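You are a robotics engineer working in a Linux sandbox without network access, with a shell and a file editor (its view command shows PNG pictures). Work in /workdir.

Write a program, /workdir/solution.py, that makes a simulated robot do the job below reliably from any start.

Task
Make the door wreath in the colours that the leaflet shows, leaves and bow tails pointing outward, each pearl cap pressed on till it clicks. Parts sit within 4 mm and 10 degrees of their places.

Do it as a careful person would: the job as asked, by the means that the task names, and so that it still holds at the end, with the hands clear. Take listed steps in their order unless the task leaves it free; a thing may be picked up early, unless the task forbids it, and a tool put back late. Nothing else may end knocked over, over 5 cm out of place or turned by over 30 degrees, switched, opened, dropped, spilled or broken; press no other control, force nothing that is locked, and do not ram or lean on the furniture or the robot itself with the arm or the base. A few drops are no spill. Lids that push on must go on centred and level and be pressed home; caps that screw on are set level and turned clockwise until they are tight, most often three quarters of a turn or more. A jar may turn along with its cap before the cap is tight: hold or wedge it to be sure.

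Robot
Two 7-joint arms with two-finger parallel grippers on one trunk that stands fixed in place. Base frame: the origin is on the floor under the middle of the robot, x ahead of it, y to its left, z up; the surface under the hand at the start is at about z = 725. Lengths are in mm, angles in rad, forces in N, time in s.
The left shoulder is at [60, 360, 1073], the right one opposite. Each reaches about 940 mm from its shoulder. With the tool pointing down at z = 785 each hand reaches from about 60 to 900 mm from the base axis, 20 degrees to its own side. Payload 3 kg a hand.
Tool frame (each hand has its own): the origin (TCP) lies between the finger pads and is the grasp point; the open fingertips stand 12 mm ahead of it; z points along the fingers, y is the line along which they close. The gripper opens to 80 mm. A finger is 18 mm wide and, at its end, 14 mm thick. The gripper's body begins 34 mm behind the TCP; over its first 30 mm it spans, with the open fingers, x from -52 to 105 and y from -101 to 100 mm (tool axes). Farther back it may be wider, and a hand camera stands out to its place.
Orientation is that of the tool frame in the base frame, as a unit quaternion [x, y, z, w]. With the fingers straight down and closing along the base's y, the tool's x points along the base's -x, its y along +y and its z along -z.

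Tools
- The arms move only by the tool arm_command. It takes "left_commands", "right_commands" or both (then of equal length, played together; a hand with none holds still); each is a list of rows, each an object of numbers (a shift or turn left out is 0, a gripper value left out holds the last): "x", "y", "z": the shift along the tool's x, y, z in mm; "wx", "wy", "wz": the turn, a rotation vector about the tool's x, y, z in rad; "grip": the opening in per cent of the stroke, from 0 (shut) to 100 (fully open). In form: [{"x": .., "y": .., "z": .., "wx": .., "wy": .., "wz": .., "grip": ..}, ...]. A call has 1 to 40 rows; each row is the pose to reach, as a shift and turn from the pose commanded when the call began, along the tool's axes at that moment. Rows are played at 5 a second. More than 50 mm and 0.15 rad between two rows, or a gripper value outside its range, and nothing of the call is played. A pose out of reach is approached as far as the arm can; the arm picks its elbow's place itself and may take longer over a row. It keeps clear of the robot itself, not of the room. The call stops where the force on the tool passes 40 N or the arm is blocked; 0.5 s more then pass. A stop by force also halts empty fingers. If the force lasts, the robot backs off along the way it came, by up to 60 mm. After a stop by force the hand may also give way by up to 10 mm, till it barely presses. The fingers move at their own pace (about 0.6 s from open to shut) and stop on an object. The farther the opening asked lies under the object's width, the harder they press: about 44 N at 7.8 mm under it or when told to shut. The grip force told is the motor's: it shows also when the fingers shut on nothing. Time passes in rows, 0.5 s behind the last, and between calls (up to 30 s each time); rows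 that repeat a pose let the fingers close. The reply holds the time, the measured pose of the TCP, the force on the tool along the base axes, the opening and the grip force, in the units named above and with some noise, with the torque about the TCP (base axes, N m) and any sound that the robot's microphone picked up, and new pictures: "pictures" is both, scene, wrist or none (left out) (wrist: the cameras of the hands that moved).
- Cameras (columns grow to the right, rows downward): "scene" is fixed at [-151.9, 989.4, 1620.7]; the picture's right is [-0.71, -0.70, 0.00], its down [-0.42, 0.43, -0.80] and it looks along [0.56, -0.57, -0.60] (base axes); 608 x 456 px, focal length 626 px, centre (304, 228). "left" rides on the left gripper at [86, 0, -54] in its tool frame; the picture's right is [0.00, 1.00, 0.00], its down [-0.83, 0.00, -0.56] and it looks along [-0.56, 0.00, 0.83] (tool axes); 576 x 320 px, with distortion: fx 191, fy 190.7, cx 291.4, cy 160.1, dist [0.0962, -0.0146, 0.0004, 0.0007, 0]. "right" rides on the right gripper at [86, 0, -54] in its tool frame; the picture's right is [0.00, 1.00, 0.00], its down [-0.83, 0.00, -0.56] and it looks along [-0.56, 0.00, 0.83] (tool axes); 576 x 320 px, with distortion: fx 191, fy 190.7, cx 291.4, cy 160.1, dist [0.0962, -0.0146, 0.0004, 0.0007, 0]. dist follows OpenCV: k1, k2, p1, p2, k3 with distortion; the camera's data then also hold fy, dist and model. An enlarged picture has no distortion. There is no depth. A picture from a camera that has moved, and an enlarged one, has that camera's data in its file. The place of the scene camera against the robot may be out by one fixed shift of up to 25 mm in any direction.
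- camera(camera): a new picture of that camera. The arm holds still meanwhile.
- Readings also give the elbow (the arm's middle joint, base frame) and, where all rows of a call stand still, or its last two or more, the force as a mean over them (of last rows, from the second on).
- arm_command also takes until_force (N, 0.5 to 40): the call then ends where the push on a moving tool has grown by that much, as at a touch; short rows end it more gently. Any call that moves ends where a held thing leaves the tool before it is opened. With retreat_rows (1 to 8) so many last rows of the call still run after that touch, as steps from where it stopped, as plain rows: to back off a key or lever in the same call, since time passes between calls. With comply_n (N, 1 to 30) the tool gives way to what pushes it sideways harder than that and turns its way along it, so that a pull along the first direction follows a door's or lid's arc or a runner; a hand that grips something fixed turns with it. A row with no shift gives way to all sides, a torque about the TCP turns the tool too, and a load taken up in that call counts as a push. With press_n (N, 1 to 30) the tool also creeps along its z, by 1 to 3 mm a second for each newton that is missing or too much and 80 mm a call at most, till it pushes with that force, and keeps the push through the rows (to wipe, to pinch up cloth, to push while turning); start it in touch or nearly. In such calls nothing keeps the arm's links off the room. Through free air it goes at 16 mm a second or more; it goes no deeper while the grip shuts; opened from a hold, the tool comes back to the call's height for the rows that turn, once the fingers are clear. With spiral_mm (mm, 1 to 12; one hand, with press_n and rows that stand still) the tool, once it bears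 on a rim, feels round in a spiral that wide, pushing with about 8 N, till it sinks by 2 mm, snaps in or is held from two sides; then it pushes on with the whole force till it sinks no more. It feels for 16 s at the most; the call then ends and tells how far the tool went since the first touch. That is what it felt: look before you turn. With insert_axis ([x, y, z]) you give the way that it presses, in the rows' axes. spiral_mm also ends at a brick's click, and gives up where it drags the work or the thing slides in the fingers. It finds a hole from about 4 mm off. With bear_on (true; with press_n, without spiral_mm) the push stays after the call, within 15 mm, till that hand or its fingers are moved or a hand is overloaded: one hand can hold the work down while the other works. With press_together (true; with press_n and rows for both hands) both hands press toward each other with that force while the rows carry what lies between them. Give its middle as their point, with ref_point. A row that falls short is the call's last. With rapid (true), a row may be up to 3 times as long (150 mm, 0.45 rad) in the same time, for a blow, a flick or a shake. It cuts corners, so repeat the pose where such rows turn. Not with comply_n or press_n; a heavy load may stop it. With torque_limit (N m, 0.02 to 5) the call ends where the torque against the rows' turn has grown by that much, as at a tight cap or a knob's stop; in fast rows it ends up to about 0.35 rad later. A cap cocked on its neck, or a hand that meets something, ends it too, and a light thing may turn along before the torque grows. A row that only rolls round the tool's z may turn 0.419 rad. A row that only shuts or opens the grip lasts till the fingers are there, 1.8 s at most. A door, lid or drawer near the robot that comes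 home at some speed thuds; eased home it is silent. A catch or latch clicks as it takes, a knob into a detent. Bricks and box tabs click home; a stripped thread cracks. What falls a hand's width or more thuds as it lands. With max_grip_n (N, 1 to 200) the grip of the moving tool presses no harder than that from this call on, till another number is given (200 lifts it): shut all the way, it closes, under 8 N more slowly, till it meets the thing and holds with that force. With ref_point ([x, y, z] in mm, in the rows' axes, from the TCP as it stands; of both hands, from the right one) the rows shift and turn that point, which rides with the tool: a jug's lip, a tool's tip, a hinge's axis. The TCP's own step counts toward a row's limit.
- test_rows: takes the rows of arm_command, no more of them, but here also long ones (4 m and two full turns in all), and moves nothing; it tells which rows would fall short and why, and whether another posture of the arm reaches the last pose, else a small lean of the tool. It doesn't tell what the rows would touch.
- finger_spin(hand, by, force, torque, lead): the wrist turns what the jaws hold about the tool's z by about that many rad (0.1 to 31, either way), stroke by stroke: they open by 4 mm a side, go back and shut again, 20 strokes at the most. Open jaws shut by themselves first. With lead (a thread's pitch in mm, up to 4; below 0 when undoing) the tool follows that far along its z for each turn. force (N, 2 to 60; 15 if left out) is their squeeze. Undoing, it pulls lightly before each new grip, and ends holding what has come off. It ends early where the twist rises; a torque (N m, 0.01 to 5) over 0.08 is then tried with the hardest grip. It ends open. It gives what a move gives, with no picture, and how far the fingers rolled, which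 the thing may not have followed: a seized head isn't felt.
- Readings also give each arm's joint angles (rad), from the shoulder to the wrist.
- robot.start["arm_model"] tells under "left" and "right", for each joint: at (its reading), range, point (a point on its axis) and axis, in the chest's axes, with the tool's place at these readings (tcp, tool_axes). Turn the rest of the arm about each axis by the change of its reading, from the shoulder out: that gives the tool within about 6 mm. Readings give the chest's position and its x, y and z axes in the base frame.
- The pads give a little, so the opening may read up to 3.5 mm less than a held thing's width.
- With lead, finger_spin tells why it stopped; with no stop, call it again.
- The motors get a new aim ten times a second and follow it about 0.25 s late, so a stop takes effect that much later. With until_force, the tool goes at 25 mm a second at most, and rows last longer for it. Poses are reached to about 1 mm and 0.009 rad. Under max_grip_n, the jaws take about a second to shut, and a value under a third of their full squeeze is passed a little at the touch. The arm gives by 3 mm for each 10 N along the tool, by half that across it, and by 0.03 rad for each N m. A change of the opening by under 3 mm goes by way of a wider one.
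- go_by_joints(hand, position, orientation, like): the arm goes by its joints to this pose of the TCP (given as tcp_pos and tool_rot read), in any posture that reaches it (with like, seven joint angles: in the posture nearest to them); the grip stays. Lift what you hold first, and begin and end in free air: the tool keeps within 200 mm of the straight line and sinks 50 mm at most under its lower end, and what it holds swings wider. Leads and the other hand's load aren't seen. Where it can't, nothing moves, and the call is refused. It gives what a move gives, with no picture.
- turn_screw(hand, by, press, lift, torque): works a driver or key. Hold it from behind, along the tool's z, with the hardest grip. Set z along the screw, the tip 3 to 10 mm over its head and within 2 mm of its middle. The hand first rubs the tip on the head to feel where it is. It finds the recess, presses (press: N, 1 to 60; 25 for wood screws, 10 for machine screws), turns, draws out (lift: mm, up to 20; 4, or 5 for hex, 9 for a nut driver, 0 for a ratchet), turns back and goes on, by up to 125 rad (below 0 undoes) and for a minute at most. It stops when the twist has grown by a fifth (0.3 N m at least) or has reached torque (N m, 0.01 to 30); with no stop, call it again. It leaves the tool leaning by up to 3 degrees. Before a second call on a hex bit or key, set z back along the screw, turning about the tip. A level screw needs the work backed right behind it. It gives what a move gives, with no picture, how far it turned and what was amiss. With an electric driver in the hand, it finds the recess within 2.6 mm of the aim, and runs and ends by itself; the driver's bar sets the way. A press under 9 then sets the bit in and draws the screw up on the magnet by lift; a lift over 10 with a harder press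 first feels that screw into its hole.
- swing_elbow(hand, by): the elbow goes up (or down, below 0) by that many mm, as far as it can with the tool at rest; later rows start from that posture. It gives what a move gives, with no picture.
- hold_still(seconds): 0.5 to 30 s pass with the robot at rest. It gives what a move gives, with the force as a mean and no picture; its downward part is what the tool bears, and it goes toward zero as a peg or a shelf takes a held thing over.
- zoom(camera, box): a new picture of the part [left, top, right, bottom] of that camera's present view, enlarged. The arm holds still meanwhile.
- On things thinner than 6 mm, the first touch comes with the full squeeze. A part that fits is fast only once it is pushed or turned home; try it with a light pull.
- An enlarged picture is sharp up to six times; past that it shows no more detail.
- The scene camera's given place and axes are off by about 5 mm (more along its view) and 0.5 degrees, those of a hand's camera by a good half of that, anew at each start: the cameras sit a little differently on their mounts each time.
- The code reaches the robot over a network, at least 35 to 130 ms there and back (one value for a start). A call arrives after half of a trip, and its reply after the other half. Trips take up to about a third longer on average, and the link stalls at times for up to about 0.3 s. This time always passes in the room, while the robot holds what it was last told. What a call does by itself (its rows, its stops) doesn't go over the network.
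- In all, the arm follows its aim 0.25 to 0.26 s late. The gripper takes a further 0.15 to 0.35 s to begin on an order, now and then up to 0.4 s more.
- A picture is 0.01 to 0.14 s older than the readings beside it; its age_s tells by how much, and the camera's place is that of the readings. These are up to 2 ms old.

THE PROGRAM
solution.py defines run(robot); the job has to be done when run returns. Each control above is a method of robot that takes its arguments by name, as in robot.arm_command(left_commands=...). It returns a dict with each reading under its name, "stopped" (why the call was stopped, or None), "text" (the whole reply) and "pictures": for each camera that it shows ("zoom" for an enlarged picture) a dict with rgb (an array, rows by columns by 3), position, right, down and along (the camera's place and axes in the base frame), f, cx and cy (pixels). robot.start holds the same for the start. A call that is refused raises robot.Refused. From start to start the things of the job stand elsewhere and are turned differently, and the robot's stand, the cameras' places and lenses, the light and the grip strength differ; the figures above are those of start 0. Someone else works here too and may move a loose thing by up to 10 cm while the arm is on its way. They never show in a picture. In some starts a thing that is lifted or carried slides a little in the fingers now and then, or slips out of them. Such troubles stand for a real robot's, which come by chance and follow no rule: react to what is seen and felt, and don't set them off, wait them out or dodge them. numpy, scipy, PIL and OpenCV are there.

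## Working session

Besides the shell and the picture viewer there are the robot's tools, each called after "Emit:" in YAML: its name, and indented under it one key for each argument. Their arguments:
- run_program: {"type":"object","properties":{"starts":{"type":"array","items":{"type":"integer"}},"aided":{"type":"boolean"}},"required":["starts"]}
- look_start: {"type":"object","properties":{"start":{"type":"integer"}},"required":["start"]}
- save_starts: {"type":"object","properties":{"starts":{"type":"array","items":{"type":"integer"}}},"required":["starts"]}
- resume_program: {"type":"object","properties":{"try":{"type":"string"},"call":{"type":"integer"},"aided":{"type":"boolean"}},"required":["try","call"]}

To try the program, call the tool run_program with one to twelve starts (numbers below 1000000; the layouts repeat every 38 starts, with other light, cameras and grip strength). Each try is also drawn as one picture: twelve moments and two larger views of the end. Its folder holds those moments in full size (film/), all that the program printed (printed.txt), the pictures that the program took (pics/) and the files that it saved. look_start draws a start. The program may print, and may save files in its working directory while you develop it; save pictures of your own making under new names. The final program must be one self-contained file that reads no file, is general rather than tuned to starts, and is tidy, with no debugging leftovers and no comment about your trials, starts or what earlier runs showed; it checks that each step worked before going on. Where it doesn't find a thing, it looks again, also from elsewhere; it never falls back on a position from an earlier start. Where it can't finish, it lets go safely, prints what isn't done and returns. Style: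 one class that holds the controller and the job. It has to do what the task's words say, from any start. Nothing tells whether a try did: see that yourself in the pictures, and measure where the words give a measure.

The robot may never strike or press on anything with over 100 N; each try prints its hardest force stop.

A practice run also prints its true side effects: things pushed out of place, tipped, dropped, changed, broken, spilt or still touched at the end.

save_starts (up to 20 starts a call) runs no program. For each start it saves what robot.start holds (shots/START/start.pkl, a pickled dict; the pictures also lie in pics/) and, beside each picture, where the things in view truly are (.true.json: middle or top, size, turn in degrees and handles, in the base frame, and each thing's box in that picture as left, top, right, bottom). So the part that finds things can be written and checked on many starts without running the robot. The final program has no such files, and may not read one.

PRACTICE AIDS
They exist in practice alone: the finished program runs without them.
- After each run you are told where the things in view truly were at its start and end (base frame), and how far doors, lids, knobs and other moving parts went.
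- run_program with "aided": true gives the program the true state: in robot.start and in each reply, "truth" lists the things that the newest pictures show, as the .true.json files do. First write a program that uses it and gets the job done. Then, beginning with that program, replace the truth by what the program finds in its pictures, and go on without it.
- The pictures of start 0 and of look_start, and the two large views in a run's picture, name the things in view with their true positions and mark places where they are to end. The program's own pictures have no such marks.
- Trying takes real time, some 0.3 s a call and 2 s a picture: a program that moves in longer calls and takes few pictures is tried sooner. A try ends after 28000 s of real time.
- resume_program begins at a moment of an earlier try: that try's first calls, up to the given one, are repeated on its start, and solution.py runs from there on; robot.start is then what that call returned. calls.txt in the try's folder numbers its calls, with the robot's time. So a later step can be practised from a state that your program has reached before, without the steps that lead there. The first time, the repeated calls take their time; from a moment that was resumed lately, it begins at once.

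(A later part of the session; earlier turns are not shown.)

```bash
cd /workdir; cat dev/src/a_head.py dev/src/a_init.py dev/src/b_motion.py
```

```text
"""Assembles the door wreath that the leaflet shows.

The hand cameras survey the table and are calibrated on the ring. Each part is then located by
fitting its outline in close-up pictures, gripped, measured again in the hand, set into its place
under a force limit and checked. A part that no hand can take straight to its place is first put
down the right way up where both hands reach it.

Lengths are in mm, angles in degrees unless said otherwise, and poses are 4 x 4 matrices.
"""
from contextlib import suppress
from functools import cache
from types import SimpleNamespace as Record

import cv2
import numpy as np
from scipy import ndimage
from scipy.spatial import ConvexHull, cKDTree
from scipy.spatial.transform import Rotation

HANDS = {"left": 1, "right": -1}
TABLE = 725.0
BOARD = 8.0
CELL = 2.0
PLAY = 12.0
STANDOFF = 45.0
HOVER = 35.0
WRIST = 207.0
PATIENCE = 12
MAP_X = np.arange(220.0, 1180.0, CELL)
MAP_Y = np.arange(-760.0, 960.0, CELL)


def shift(x=0.0, y=0.0, z=0.0):
    """The pose for a shift; arrays give a stack of poses."""
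    steps = np.stack(np.broadcast_arrays(x, y, z), -1)
    pose = np.tile(np.eye(4), steps.shape[:-1] + (1, 1))
    pose[..., :3, 3] = steps
    return pose


def turn(axes, *degrees):
    """The pose for some turns about named axes; arrays give a stack of poses."""
    angles = np.stack(np.broadcast_arrays(*degrees), -1)
    pose = np.tile(np.eye(4), (angles.size // len(axes), 1, 1))
    pose[:, :3, :3] = Rotation.from_euler(axes, angles.reshape(-1, len(axes)), degrees=True).as_matrix()
    return pose.reshape(angles.shape[:-1] + (4, 4))


def twist(step):
    """The pose for a shift and a rotation vector (rad)."""
    pose = shift(*step[:3])
    pose[:3, :3] = Rotation.from_rotvec(step[3:]).as_matrix()
    return pose


def offset(start, end):
    """The shift and rotation vector (rad) from one pose to another, in the axes of the first."""
    step = np.linalg.inv(start) @ end
    return np.r_[step[:3, 3], Rotation.from_matrix(step[:3, :3]).as_rotvec()]


def place(pose, points):
    """Carries points by a pose or by a stack of poses."""
    return points @ np.swapaxes(pose[..., :3, :3], -1, -2) + pose[..., None, :3, 3]


def tilt(pose):
    """The angle between a pose's z and the vertical."""
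    return np.degrees(np.arccos(np.minimum(np.abs(pose[..., 2, 2]), 1.0)))


def grid(*ranges):
    """All combinations of some values, one to a row."""
    return np.stack(np.meshgrid(*ranges), -1).reshape(-1, len(ranges)).astype(float)


def block(width, depth, bottom, top):
    return grid([-width / 2, width / 2], [-depth / 2, depth / 2], [bottom, top])


def rounded(points, radius):
    """The convex body that surrounds the points at a distance."""
    ways = grid([-1, 0, 1], [-1, 0, 1], [-1, 0, 1])
    ways = ways / np.maximum(np.linalg.norm(ways, axis=1, keepdims=True), 1.0)
    cloud = (points[:, None] + radius * ways).reshape(-1, 3)
    return cloud[ConvexHull(cloud).vertices]


def lathe(*profile, sides=20):
    angles = np.arange(sides) * 2 * np.pi / sides
    return np.array([(r * np.cos(a), r * np.sin(a), z) for r, z in profile for a in angles])


def blade(length, stations, widths, thickness, cup=0.0, bend=0.0):
    """A leaf or petal along y: a pad with round edges."""
    points = []
    for station, width in zip(stations, widths):
        inset = thickness / 2
        along = min(station * length, length - inset)
        sag = cup * width ** 2 / 64 + bend * station ** 2
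        points += [(side * max(width - inset, 0.1), along, sag) for side in (-1, 1)]
    return rounded(np.array(points), thickness / 2)


def tab(width, depth):
    return np.r_[block(width, depth, -9.6, 1), block(width - 2.6, depth - 2.6, -12, -11)]


def filled(pieces, step=2.0):
    """Points all over and inside some convex pieces."""
    points = list(pieces)
    for piece in pieces:
        cloud = grid(*[np.arange(low + 0.3, high, step) for low, high in zip(piece.min(0), piece.max(0))])
        faces = ConvexHull(piece).equations
        points.append(cloud[(cloud @ faces[:, :3].T + faces[:, 3]).max(1) < 0])
    return np.concatenate(points)


def spread_out(points, count):
    """Some of the points, as far from each other as can be."""
    chosen = [0]
    while len(chosen) < count:
        chosen.append(np.linalg.norm(points[:, None] - points[chosen], axis=2).min(1).argmax())
    return points[chosen]


def shape(pieces, middle, hollow=(), marks=(), **figures):
    """A part: convex pieces with z up and y outward as it sits on the wreath, and the figures for handling it.

    marks: other outlines on it. rests: poses that it can be put down in, best first. seat: its height on the wreath.
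    droop: how far it sags there. entry: how far over its seat it meets its socket or peg.
    sides: how many turns about z leave it the same. force: the grip. sway: how far it may turn in the fingers,
    about the tool's x and y.
    """
    solid = spread_out(np.concatenate(pieces), 60)
    corners = np.concatenate([solid, *hollow])
    pieces = pieces + list(hollow)
    points = filled(pieces)
    return Record(pieces=pieces, corners=corners, solid=np.arange(len(corners)) < len(solid), points=points,
                  tree=cKDTree(points), middle=np.array(middle, float), marks=list(marks),
                  radius=np.linalg.norm(corners - middle, axis=1).max(), **figures)


def grasps(form, azimuths, width, height, sideways, depths, slack=2.0):
    """Tool poses in a part's frame that grip it across its faces at some height and touch it nowhere else.

    Depths (best first) tell how far the fingertips reach past that height; slack is what may stand out of the faces.
    """
    pitches = np.r_[-180:-80:10, -80:80:5, 80:180:10]
    azimuth, pitch, side, rank = grid(azimuths, pitches, sideways, range(len(depths))).T
    poses = shift(z=height) @ turn("ZY", azimuth, pitch) @ DOWN @ shift(side, 0, np.take(depths, rank.astype(int)) - 12)
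    points = filled(form.pieces, min(slack + 1, 2))
    wide = {way: points[np.abs(points @ turn("z", way)[:3, 1]) > width / 2 + slack] for way in azimuths}
    seen = (place(np.linalg.inv(pose), wide[way]) for pose, way in zip(poses, azimuth))
    free = np.array([not ((np.abs(rest[:, 0]) < 10.2) & (rest[:, 2] < 13.2)).any() for rest in seen])
    costs = (side / 6) ** 2 + 0.15 * rank ** 2
    return Record(poses=poses[free], widths=np.full(free.sum(), width), costs=costs[free], height=height)


def leaf_shape():
    leaf = blade(38.1, (0, 0.15, 0.35, 0.55, 0.75, 0.9, 1), (2.7, 6.1, 8.4, 8.5, 6.9, 4.6, 2.2), 5.4)
    blades = [place(shift(2 * side, 5, 2.5) @ turn("ZX", -19.6 * side, 5.7), leaf) for side in (-1, 1)]
    form = shape([rounded(block(8.2, 8.1, 3, 15.2), 3), tab(10.2, 6.2)] + blades, (0, 13, 5),
                 rests=turn("x", [-22.6, -15, -8, 0]), seat=25.4, droop=7, entry=12.0, sides=1, force=40,
                 sway=(1, 6))
    form.grasps = grasps(form, range(0, 360, 90), 14.2, 9.1, (-11, -9, -6, -3, 0, 3, 6, 9, 11), (5.5, 3, 0.5), 0.1)
    return form


def bow_shape():
    tail = [(-0.8, 7), (8.8, 7), (24.3, 39.9), (11.9, 46.1)]
    loop = [(9, 0.5), (22, 11.3), (25.6, 13.4), (28.7, 11.3), (30.1, 7.8), (30.9, 2.5)]
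    tails = [np.array([(side * x, y, z) for x, y in tail for z in (0.9, 1.7)]) for side in (-1, 1)]
    loops = [np.array([(side * x, k * y, z) for x, y in loop for k in (-1, 1) for z in (0.7, 13)]) for side in (-1, 1)]
    form = shape([rounded(block(12.6, 10.7, 2.6, 15.0), 2.6), tab(14, 8)] + tails, (0, 6, 5), loops,
                 rests=turn("x", [0]), seat=25.8, droop=3, entry=12.0, sides=1, force=40, sway=(1, 6))
    form.grasps = grasps(form, (0, 180), 15.9, 8.8, range(-6, 7, 3), (4, 1.5, -1))
    return form


def blossom_shape():
    petal = blade(21.6, (0, 0.25, 0.45, 0.62, 0.78, 0.92, 1), (2.9, 8, 9.7, 9, 7.3, 4.3, 2), 4.7, -2.4, -3.3)
    petals = [place(turn("z", 60 * k) @ shift(0, 10, 1.1) @ turn("x", 45.7), petal) for k in range(6)]
    form = shape([lathe((11.4, 0), (11.4, 9.9))] + [np.maximum(points, [-99, -99, 0]) for points in petals], (0, 0, 8),
                 rests=turn("x", [0]), seat=13.8, droop=0, entry=17.7, sides=6, force=20, sway=(4, 6))
    form.grasps = grasps(form, range(30, 390, 60), 51.5, 14, [0], (9, 6))
    return form


def pearl_shape():
    profile = (7.5, 0), (8.5, 2), (9.3, 4.5), (9.3, 7), (8.9, 10), (8.1, 13), (6.8, 15), (4.9, 16.6), (2, 18)
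    marks = [(lathe((7.5, 0)), "face"), (lathe((4.1, -0.2)), "hole")]
    form = shape([lathe(*profile, sides=24)], (0, 0, 8), marks=marks,
                 rests=turn("y", [0, -10, -20, -80]), seat=24.9, droop=0, entry=6.6, sides=6, force=40, sway=(1, 0))
    form.grasps = grasps(form, range(0, 360, 30), 18.4, 7.5, (-4, 0, 4), (1.5, 4.5, -2))
    return form


def gripper_shape():
    """Points on the shut gripper, the way each goes as it opens, and how far each has to stay over things."""
    tip = np.r_[grid(np.linspace(-9, 9, 5), np.linspace(0, 14.5, 4), [11.6]),
                grid([-9, 9], np.linspace(0, 16, 4), [6, 0, -8]), grid([-10.5, 0, 10.5], [19, 27], [-22])]
    body = np.r_[grid([-21, 0, 21], np.linspace(-100, 100, 17), [-34]),
                 grid([-23, 23], np.linspace(-100, 100, 11), [-60, -95]),
                 grid([-30, -41, -52], [-20, -7, 7, 20], [-41]), grid([-52], [-20, 0, 20], [-60, -80]),
                 [(x, y, z) for x, z in ((90, -46), (100, -57), (110, -69), (72, -58), (92, -84), (50, -78))
                  for y in (-14, 0, 14)],
                 lathe((48, -107), (55, -170), sides=10), grid([-20, 20], [-90], [-107, -135])]
    counts = len(tip), len(tip), len(body)
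    return Record(points=np.r_[tip, tip * [1, -1, 1], body], margins=np.repeat([1.0, 1.0, 6.0], counts),
                  travel=np.repeat([[0, 0.5, 0], [0, -0.5, 0], [0, 0, 0]], counts, 0))


def finger_pieces(opening):
    half = opening / 2
    pad = grid([-9.5, 9.5], [half - 0.5, half + 16.5], [-7, 12])
    stem = np.r_[grid([-9.5, 9.5], [half + 2, half + 17], [-7]), grid([-11, 11], [half + 4, half + 28], [-23, -34])]
    return [pad, stem, pad * [1, -1, 1], stem * [1, -1, 1], block(44, 200, -45, -34)]


def fitting(step):
    """The pose on the ring of a socket or peg, counted from the bow's socket, with y outward."""
    return turn("z", step * 360 / 14) @ shift(0, 100, 0)


def holder(kind, step):
    """The socket or the length of peg that takes a part, as (convex piece, colour) in the ring's frame."""
    piece, colour = HOLDERS[kind]
    return place(fitting(step), piece), colour


def moved(pose, bodies):
    return [(place(pose, piece), colour) for piece, colour in bodies]


def loose_part(colour, point, cloud, likeness):
    """A part that seems to lie at a point; its pose is known only once it has been looked at closely."""
    return Record(colour=colour, form=FORMS[colour], point=point, cloud=cloud, likeness=likeness, pose=None, moves=0)


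DOWN = turn("y", 180)
MOUNT = shift(86.3, 0, -54.4) @ turn("YZ", -34.22, 90)
GRIPPER = gripper_shape()
GROUND = np.stack(np.meshgrid(MAP_X, MAP_Y, [TABLE], indexing="ij"), -1)[:, :, 0]
LEAFLET = Record(width=420.0, length=310.0, lean=30.0, depth=166.0)
HANGER = place(shift(0, -132), block(34, 30, 0, 14))
SOCKETS = (1, -1, 3, -3, 5, -5)
PEGS = (2, -2, 4, -4, 6, -6)
HUES = {"green": (95, 175, 0.28), "purple": (243, 305, 0.2), "pink": (315, 347.5, 0.26), "red": (348, 364, 0.36),
        "yellow": (32, 60, 0.72), "wood": (18, 50, 0.28)}
KINDS = {"green": "leaf", "red": "bow", "white": "pearl", "pink": "blossom", "yellow": "blossom", "purple": "blossom"}
LOOKS = [*KINDS, "face", "hole"]
REVERSAL = {"white": 0.5, "face": 1.0, "hole": 1.0}
HOLDERS = {"leaf": (block(16.3, 12.5, 14, 25.3), "green"), "bow": (block(21, 15, 14, 25.5), "red"),
           "blossom": (lathe((4.1, 14), (4.1, 24.5), (3.6, 25), sides=12), "white"),
           "pearl": (lathe((3, 24), (3, 30.7), (2.2, 31.5), sides=12), "white")}
STEPS = {"leaf": SOCKETS, "blossom": PEGS, "pearl": PEGS, "bow": (0,)}
BARE_RING = [holder(kind, step) for kind in STEPS for step in STEPS[kind]]
FITTINGS = filled([piece for piece, _ in BARE_RING] + [HANGER])
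SHAPES = {"leaf": leaf_shape(), "bow": bow_shape(), "blossom": blossom_shape(), "pearl": pearl_shape()}
FORMS = {colour: SHAPES[kind] for colour, kind in KINDS.items()}
LEANS = [(pitch, 0) for pitch in (0, -25, -55, 25, 90, -110, -165, 145)]
LEANS += [(pitch, side * roll) for pitch, roll in ((-15, 35), (20, 60), (20, 90), (0, 135)) for side in (-1, 1)]


class WreathMaker:
    """The robot's controller and the job."""

    def __init__(self, robot):
        self.robot = robot
        self.readings = dict(robot.start)
        self.snapped = False
        self.aims = {hand: self.tool(hand) for hand in HANDS}
        self.parked = dict.fromkeys(HANDS, False)
        self.held = None
        self.mount_errors = {hand: np.zeros(6) for hand in HANDS}
        self.white_balance = {}
        self.surveys, self.overviews, self.layers = 0, [], {}
        self.ring = self.leaflet = self.wall = None
        self.map_is_fresh = self.calibrated = self.ring_measured = self.checked = False
        self.loose, self.places, self.setbacks = [], [], []
        self.tabletop = np.zeros(GROUND.shape[:2], bool)
        self.boards = self.surroundings = self.heights = np.maximum(self.backdrop_heights(0), TABLE + 110)

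    # ---- moving the arms ----

    def call(self, name, **arguments):
        """Calls a control, keeps its readings and reacts to what it heard or felt."""
        reply = getattr(self.robot, name)(**arguments)
        self.readings.update(reply)
        sounds = " ".join(line for line in reply["text"].splitlines() if line.startswith("heard"))
        self.snapped = (self.snapped or "snap" in sounds) and "pop" not in sounds
        if "pop" in sounds:
            self.doubt_pearls()
        if self.held and (self.opening(self.held.hand) < self.held.width / 2 or "left the tool" in reply["text"]):
            self.lose_hold()
        return reply

    def lose_hold(self):
        """Gives up a part that has slipped; if the fingers still have it by some edge, it is kept to be put back."""
        held, self.held, self.map_is_fresh = self.held, None, False
        self.aims[held.hand] = self.tool(held.hand)
        self.call("hold_still", seconds=1.0)
        if self.opening(held.hand) > 1.5:
            held.width = self.opening(held.hand)
            self.held = held
        else:
            self.set_opening(held.hand, held.width)
        self.slide(held.hand, shift(z=STANDOFF) @ self.aims[held.hand], step=8)
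        raise RuntimeError("it slipped in the fingers")

    def tool(self, hand):
        pose = shift(*self.readings[hand + "_tcp_pos"])
        pose[:3, :3] = Rotation.from_quat(self.readings[hand + "_tool_rot"]).as_matrix()
        return pose

    def joints(self, hand):
        return np.array(self.readings[hand + "_joint angles"], float)

    def opening(self, hand):
        return self.readings[hand + "_grip_width"]

    def shoulder(self, hand):
< truncated lines 324-350 >
...gles for a stack of tool poses, and the strain of each posture (infinite if out of reach)."""
        if not len(poses):
            return np.zeros((0, 7)), np.zeros(0)
        low, high = np.transpose(self.robot.start["arm_model"][hand]["range"]) + [[0.08], [-0.08]]
        low[3] = 0.52
        if seed is None:
            wrist = poses[:, :3, 3] - WRIST * poses[:, :3, 2] - self.shoulder(hand)
            heading = np.arctan2(wrist[:, 1], wrist[:, 0])
            azimuth = np.arctan2(-poses[:, 0, 1] - poses[:, 1, 0], poses[:, 1, 1] - poses[:, 0, 0])
            middle = (low[6] + high[6]) / 2
            joints = np.tile([0, 0.4, 0, 2, 0, 0.9, 0], (len(poses), 1))
            joints[:, 0] = -HANDS[hand] * heading
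            joints[:, 6] = (HANDS[hand] * (azimuth - heading) - middle + np.pi) % (2 * np.pi) - np.pi + middle
        else:
            joints = np.broadcast_to(seed, (len(poses), 7))
        for iteration in range(36):
            joints = np.clip(joints, low, high)
            reached, axes, points = self.arm_frames(hand, joints)
            spin = Rotation.from_matrix(poses[:, :3, :3] @ reached[:, :3, :3].transpose(0, 2, 1)).as_rotvec()
            error = np.c_[(poses - reached)[:, :3, 3] / 300, spin]
            miss = np.linalg.norm(error, axis=1)
            if miss.max() < 1e-4 and (seed is not None or iteration > 12):
                break
            jacobian = np.concatenate([np.cross(axes, reached[:, None, :3, 3] - points) / 300, axes], 2)
            damping = (0.2 * miss ** 2 + 1e-4)[:, None, None] * np.eye(6)
            inverse = jacobian @ np.linalg.inv(jacobian.transpose(0, 2, 1) @ jacobian + damping)
            relief = np.maximum(low + 0.4 - joints, 0) - np.maximum(joints - high + 0.4, 0)
            relief[:, 2:4] = joints[:, 2:4] * [-0.3, 0]
            relief *= iteration < 20 and seed is None
            error -= np.einsum("nji,nj->ni", jacobian, relief)
            step = np.einsum("nij,nj->ni", inverse, error) + relief
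            joints = joints + step / np.maximum(1, np.abs(step).max(1, keepdims=True) / 0.4)
        room = np.minimum(joints - low, high - joints)
        strain = 4 * (np.maximum(0.45 - room, 0) ** 2).sum(1) + 0.2 * joints[:, 2] ** 2 + 0.05 * joints[:, 4] ** 2
        return joints, np.where((miss < 1e-3) & (self.arm_room(reached, axes, points) > 8), strain, np.inf)

    def arm_room(self, poses, axes, points):
        """How far elbow, forearm and wrist stay from the walls, the leaflet and the things on the table."""
        ends = [points[:, joint] + side * 60 * axes[:, joint] for joint in (3, 5) for side in (-1, 1)]
        balls = np.stack(ends + [points[:, 2], poses[:, :3, 3] - WRIST * poses[:, :3, 2]], 1)
        room = [balls[..., 2] - TABLE - 22, -place(np.linalg.inv(self.wall_pose()), balls)[..., 0]]
        if self.leaflet is not None:
            room.append(LEAFLET.depth - place(np.linalg.inv(self.leaflet), balls)[..., 0])
            seen = place(np.linalg.inv(self.leaflet @ turn("y", LEAFLET.lean)), balls)
            beyond = [-seen[..., 0], np.abs(seen[..., 1]) - LEAFLET.width / 2, seen[..., 2] - LEAFLET.length]
            room.append(np.linalg.norm(np.maximum(beyond, 0), axis=0))
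        return np.min(room, (0, 2)) - 65

    def wall_pose(self):
        """The wall at the table's right end, with x into it; until it is found, the nearest that it could be."""
        return shift(0, -500) @ turn("z", -90) if self.wall is None else self.wall

    @staticmethod
    def cells(points):
        """The index of points in the maps of the table."""
        rows = np.clip(np.rint((points[..., 0] - MAP_X[0]) / CELL), 0, len(MAP_X) - 1)
        columns = np.clip(np.rint((points[..., 1] - MAP_Y[0]) / CELL), 0, len(MAP_Y) - 1)
        return rows.astype(int), columns.astype(int)

    def clearance(self, poses, openings, heights):
        """How far the gripper stays over a height map, for a stack of tool poses."""
        points = place(poses, GRIPPER.points + np.multiply.outer(openings, GRIPPER.travel))
        return (points[..., 2] - heights[self.cells(points)] - GRIPPER.margins).min(-1)

    def holds(self, hand):
        return self.held is not None and self.held.hand == hand

    def room_at(self, hand, joints):
        """For a stack of postures: where the tool is, the room round the gripper and its load, and round the arm."""
        poses, axes, points = self.arm_frames(hand, joints)
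        room = self.clearance(poses, self.opening(hand), self.heights)
        if self.holds(hand):
            load = place(poses @ self.held.pose, self.held.part.form.corners)
            room = np.minimum(room, (load[..., 2] - self.heights[self.cells(load)]).min(1))
        return Record(spots=poses[:, :3, 3], gripper=room, arm=self.arm_room(poses, axes, points))

    def leg_risk(self, hand, start, end, ends):
        """How much a joint move eats into the margins round things; these shrink toward the ends of a whole way.

        In a wide turn with the elbow folded, the arm may sink by 50 mm to get round itself.
        """
        change = np.abs(end - start).max()
        steps = np.linspace(0, 1, int(change / 0.025) + 8)[:, None]
        room = self.room_at(hand, start + steps * (end - start))
        away = np.linalg.norm(room.spots[:, None] - ends.spots, axis=2)
        needed = np.minimum(ends.gripper - 1 + 0.15 * away, 15).min(1)
        bulge = np.linalg.norm(room.spots - room.spots[0] - steps * (room.spots[-1] - room.spots[0]), axis=1).max()
        sinking = change > 1.5 and max(start[3], end[3]) > 2.6 and room.gripper.min() < 50
        return max((needed - room.gripper).max(), 2 * (min(*ends.arm, 8) - 4 - room.arm.min()), (bulge - 140) / 10,
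                   float(sinking))

    def ways_out(self, hand, joints):
        """A few postures that are higher up and more in the open than a given one."""
        pose = self.arm_frames(hand, joints[None])[0][0]
        inward = (self.shoulder(hand) + [450, 0, 0] - pose[:3, 3])[:2]
        span = max(np.linalg.norm(inward), 1.0)
        raised = [shift(*(inward * far / span), high) @ pose
                  for far, high in ((span / 4, 25), (15, 70), (90, 70), (40, 160))]
        return list(self.solve_arm(hand, np.array(raised + [pose @ shift(z=-70)]), joints)[0])

    def swing(self, hand, pose, joints):
        """One joint move; a short one that is refused is made along a straight line instead."""
        try:
            stopped = self.call("go_by_joints", hand=hand, position=pose[:3, 3].tolist(), like=joints.tolist(),
                                orientation=Rotation.from_matrix(pose[:3, :3]).as_quat().tolist())["stopped"]
        except self.robot.Refused:
            if np.abs(joints - self.joints(hand)).max() > 0.5:
                raise
            self.slide(hand, pose, step=10, until_force=10)
            stopped = np.linalg.norm(offset(self.tool(hand), pose)[:3]) > 4 and "it fell short"
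        self.aims[hand] = self.tool(hand) if stopped else pose
        if stopped:
            raise RuntimeError(f"the {hand} arm was stopped: {stopped}")

    def route(self, hand, end, detour=False):
        """The postures to pass on the simplest clear way to another, or on the least tight one; and its risk."""
        start = self.joints(hand)
        middle = np.r_[(start[0] + end[0]) / 2, 0, 0, 2.3, 0, 0.85, (start[6] + end[6]) / 2]
        stations = [start, end, middle] + self.ways_out(hand, start) + self.ways_out(hand, end)
        ends = self.room_at(hand, np.array([start, end]))
        risk = cache(lambda a, b: self.leg_risk(hand, stations[a], stations[b], ends))
        ways = [[0, *out, *via, *back, 1] for via in ([], [2])[detour:]
                for out in ([], [3], [4], [5], [6], [7]) for back in ([], [8], [9], [10], [11], [12])]
        best = np.inf, []
        for way in sorted(ways, key=len):
            if all(risk(*leg) < best[0] for leg in zip(way, way[1:])):
                best = max(risk(*leg) for leg in zip(way, way[1:])), way
            if best[0] == 0:
                break
        return [stations[index] for index in best[1][1:-1]], best[0]

    def travel(self, hand, pose, joints=None, alone=True):
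        """Takes the tool to a pose by a clear way, the other arm being parked first."""
        for other in HANDS:
            if alone and other != hand and not self.parked[other]:
                self.park(other)
        self.parked[hand] = False
        joints = self.solve_arm(hand, pose[None], joints)[0][0]
        for detour in (False, True):
            stations, risk = self.route(hand, joints, detour)
            if risk > 6:
                raise RuntimeError(f"no clear way for the {hand} arm")
            try:
                for posture in stations:
                    self.swing(hand, self.arm_frames(hand, posture[None])[0][0], posture)
                return self.swing(hand, pose, joints)
            except self.robot.Refused:
                if detour:
                    raise

    def park(self, hand):
        self.travel(hand, shift(390, 80 + 400 * HANDS[hand], 1170) @ DOWN, alone=False)
        self.parked[hand] = True

    def slide(self, hand, pose, step=5.0, ease=1, **options):
        """Moves the tool along a short straight line, slowing down if eased; tells how far from the end it stopped."""
        way = offset(self.aims[hand], pose)
        count = int(np.clip(np.ceil(ease * max(np.linalg.norm(way[:3]) / step, np.linalg.norm(way[3:]) / 0.1)), 1, 38))
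        shares = 1 - np.maximum(1 - np.arange(1, count + 3) / count, 0) ** ease
        rows = [dict(zip(("x", "y", "z", "wx", "wy", "wz"), (way * share).tolist())) for share in shares]
        stopped = self.call("arm_command", **{hand + "_commands": rows}, **options)["stopped"]
        self.aims[hand] = self.tool(hand) if stopped else pose
        return np.linalg.norm(offset(self.aims[hand], pose)[:3])

    def push(self, hand, force, **options):
        """Presses straight down with a force, then takes the load off."""
        down = (-self.tool(hand)[2, :3]).tolist()
        self.call("arm_command", **{hand + "_commands": [{}] * 10}, press_n=force, insert_axis=down, **options)
        self.aims[hand] = self.tool(hand)
        self.settle()
        load = np.array(self.readings[hand + "_contact_force"])
        if load[2] > 3:
            self.slide(hand, shift(*(load * [0.15, 0.15, 0.43])) @ self.aims[hand])
        self.aims[hand] = self.tool(hand)

    def set_opening(self, hand, opening, **options):
        """Moves the fingers; tells why they were stopped, if they were."""
        rows = [{"grip": float(np.clip(opening / 0.8, 0, 100))}] * 3
        return self.call("arm_command", **{hand + "_commands": rows}, **options)["stopped"]

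    # ---- pictures ----

    def camera_pose(self, view):
        return view.mount @ twist(self.mount_errors[view.hand])

    def project(self, view, points):
        """Pixels and camera coordinates of points."""
        seen = place(np.linalg.inv(self.camera_pose(view)), points)
        flat = seen[..., :2] / np.maximum(seen[..., 2:], 1.0)
        if view.lens is not None:
            squared = np.minimum((flat ** 2).sum(-1, keepdims=True), 4.0)
            flat = flat * (1 + view.lens[0] * squared + view.lens[1] * squared ** 2)
        return flat * view.focus + view.centre, seen

    def make_view(self, hand, picture):
        tool = self.tool(hand)
        mount = tool @ MOUNT
        mount[:3, :3] = Rotation.from_matrix(np.transpose([picture[k] for k in ("right", "down", "along")])).as_matrix()
        mount[:3, 3] = tool[:3, 3] + mount[:3, :3] @ MOUNT[:3, :3].T @ MOUNT[:3, 3]
        view = Record(hand=hand, rgb=np.asarray(picture["rgb"])[..., :3], mount=mount, tool=tool, scores={},
                      opening=self.opening(hand), lens=picture.get("dist"),
                      focus=np.array([picture["f"], picture.get("fy", picture["f"])]),
                      centre=np.array([picture["cx"], picture["cy"]]) - 0.5)
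        view.hidden = self.cover(view, self.held_bodies() if self.holds(hand) else [])
        return view

    def settle(self):
        self.call("hold_still", seconds=0.5)

    def wide_view(self, hand):
        self.settle()
        return self.make_view(hand, self.call("camera", camera=hand)["pictures"][hand])

    def close_view(self, hand, point, radius):
        """An enlarged picture of what lies within a radius of a point."""
        self.settle()
        wide = self.make_view(hand, self.robot.start["pictures"][hand])
        wide.mount = self.tool(hand) @ MOUNT
        size = np.array(wide.rgb.shape[1::-1], float)
        centre, seen = self.project(wide, point[None])
        stretch = np.linalg.norm(seen) / seen[0, 2] ** 2
        half = size / 2 * np.clip(radius * wide.focus[0] * stretch / (size[1] / 2), 1 / 6, 1)
        centre = np.clip(centre[0], half, size - half)
        reply = self.call("zoom", camera=hand, box=np.r_[centre - half, centre + half].tolist())
        return self.make_view(hand, reply["pictures"]["zoom"])

    def viewpoints(self, hand, point, distances):
        """Reachable, clear tool poses from which the camera sees a point past the fingers."""
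        eye = MOUNT[:3, 3]
        lean, roll, angle, distance = grid((-20, 0, 15, 30), range(0, 360, 30), np.radians([8, 24, 40]), distances).T
        poses = shift(*point) @ turn("ZYZ", self.bearing(hand, point), -lean, roll) @ DOWN
        poses = poses @ shift(distance * np.sin(angle), 0, -distance * np.cos(angle)) @ shift(*-eye)
        poses = poses[self.clearance(poses, 80, self.heights) > 20]
        joints, strain = self.solve_arm(hand, poses)
        rays = point - place(poses, eye[None])[:, 0]
        good = strain < 1.0
        return Record(poses=poses[good], joints=joints[good], strain=strain[good],
                      rays=rays[good] / np.linalg.norm(rays[good], axis=1, keepdims=True))

    def look(self, hand, point, radius, distances, earlier=(), along=(0, 0, -1)):
        """A close view of a point, taken along a direction but unlike some earlier views and not into the light."""
        spots = self.viewpoints(hand, point, distances)
        costs = spots.strain + 0.1 * np.abs(spots.joints - self.joints(hand)).max(1) + spots.poses[:, 2, 3] / 500
        costs += np.maximum(-spots.rays[:, 1], 0) - 2 * spots.rays @ along
        for view in earlier:
            costs += 8 * np.maximum(spots.rays @ view.ray - 0.72, 0) + 0.2 * spots.poses[:, :3, 0] @ view.tool[:3, 0]
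        for index in np.argsort(costs)[:8]:
            if self.route(hand, spots.joints[index])[1] == 0:
                with suppress(self.robot.Refused):
                    self.travel(hand, spots.poses[index], spots.joints[index])
                    view = self.close_view(hand, point, radius)
                    view.ray = spots.rays[index]
                    return view
        raise RuntimeError(f"the {hand} camera can't get a view of {point.round()}")
```

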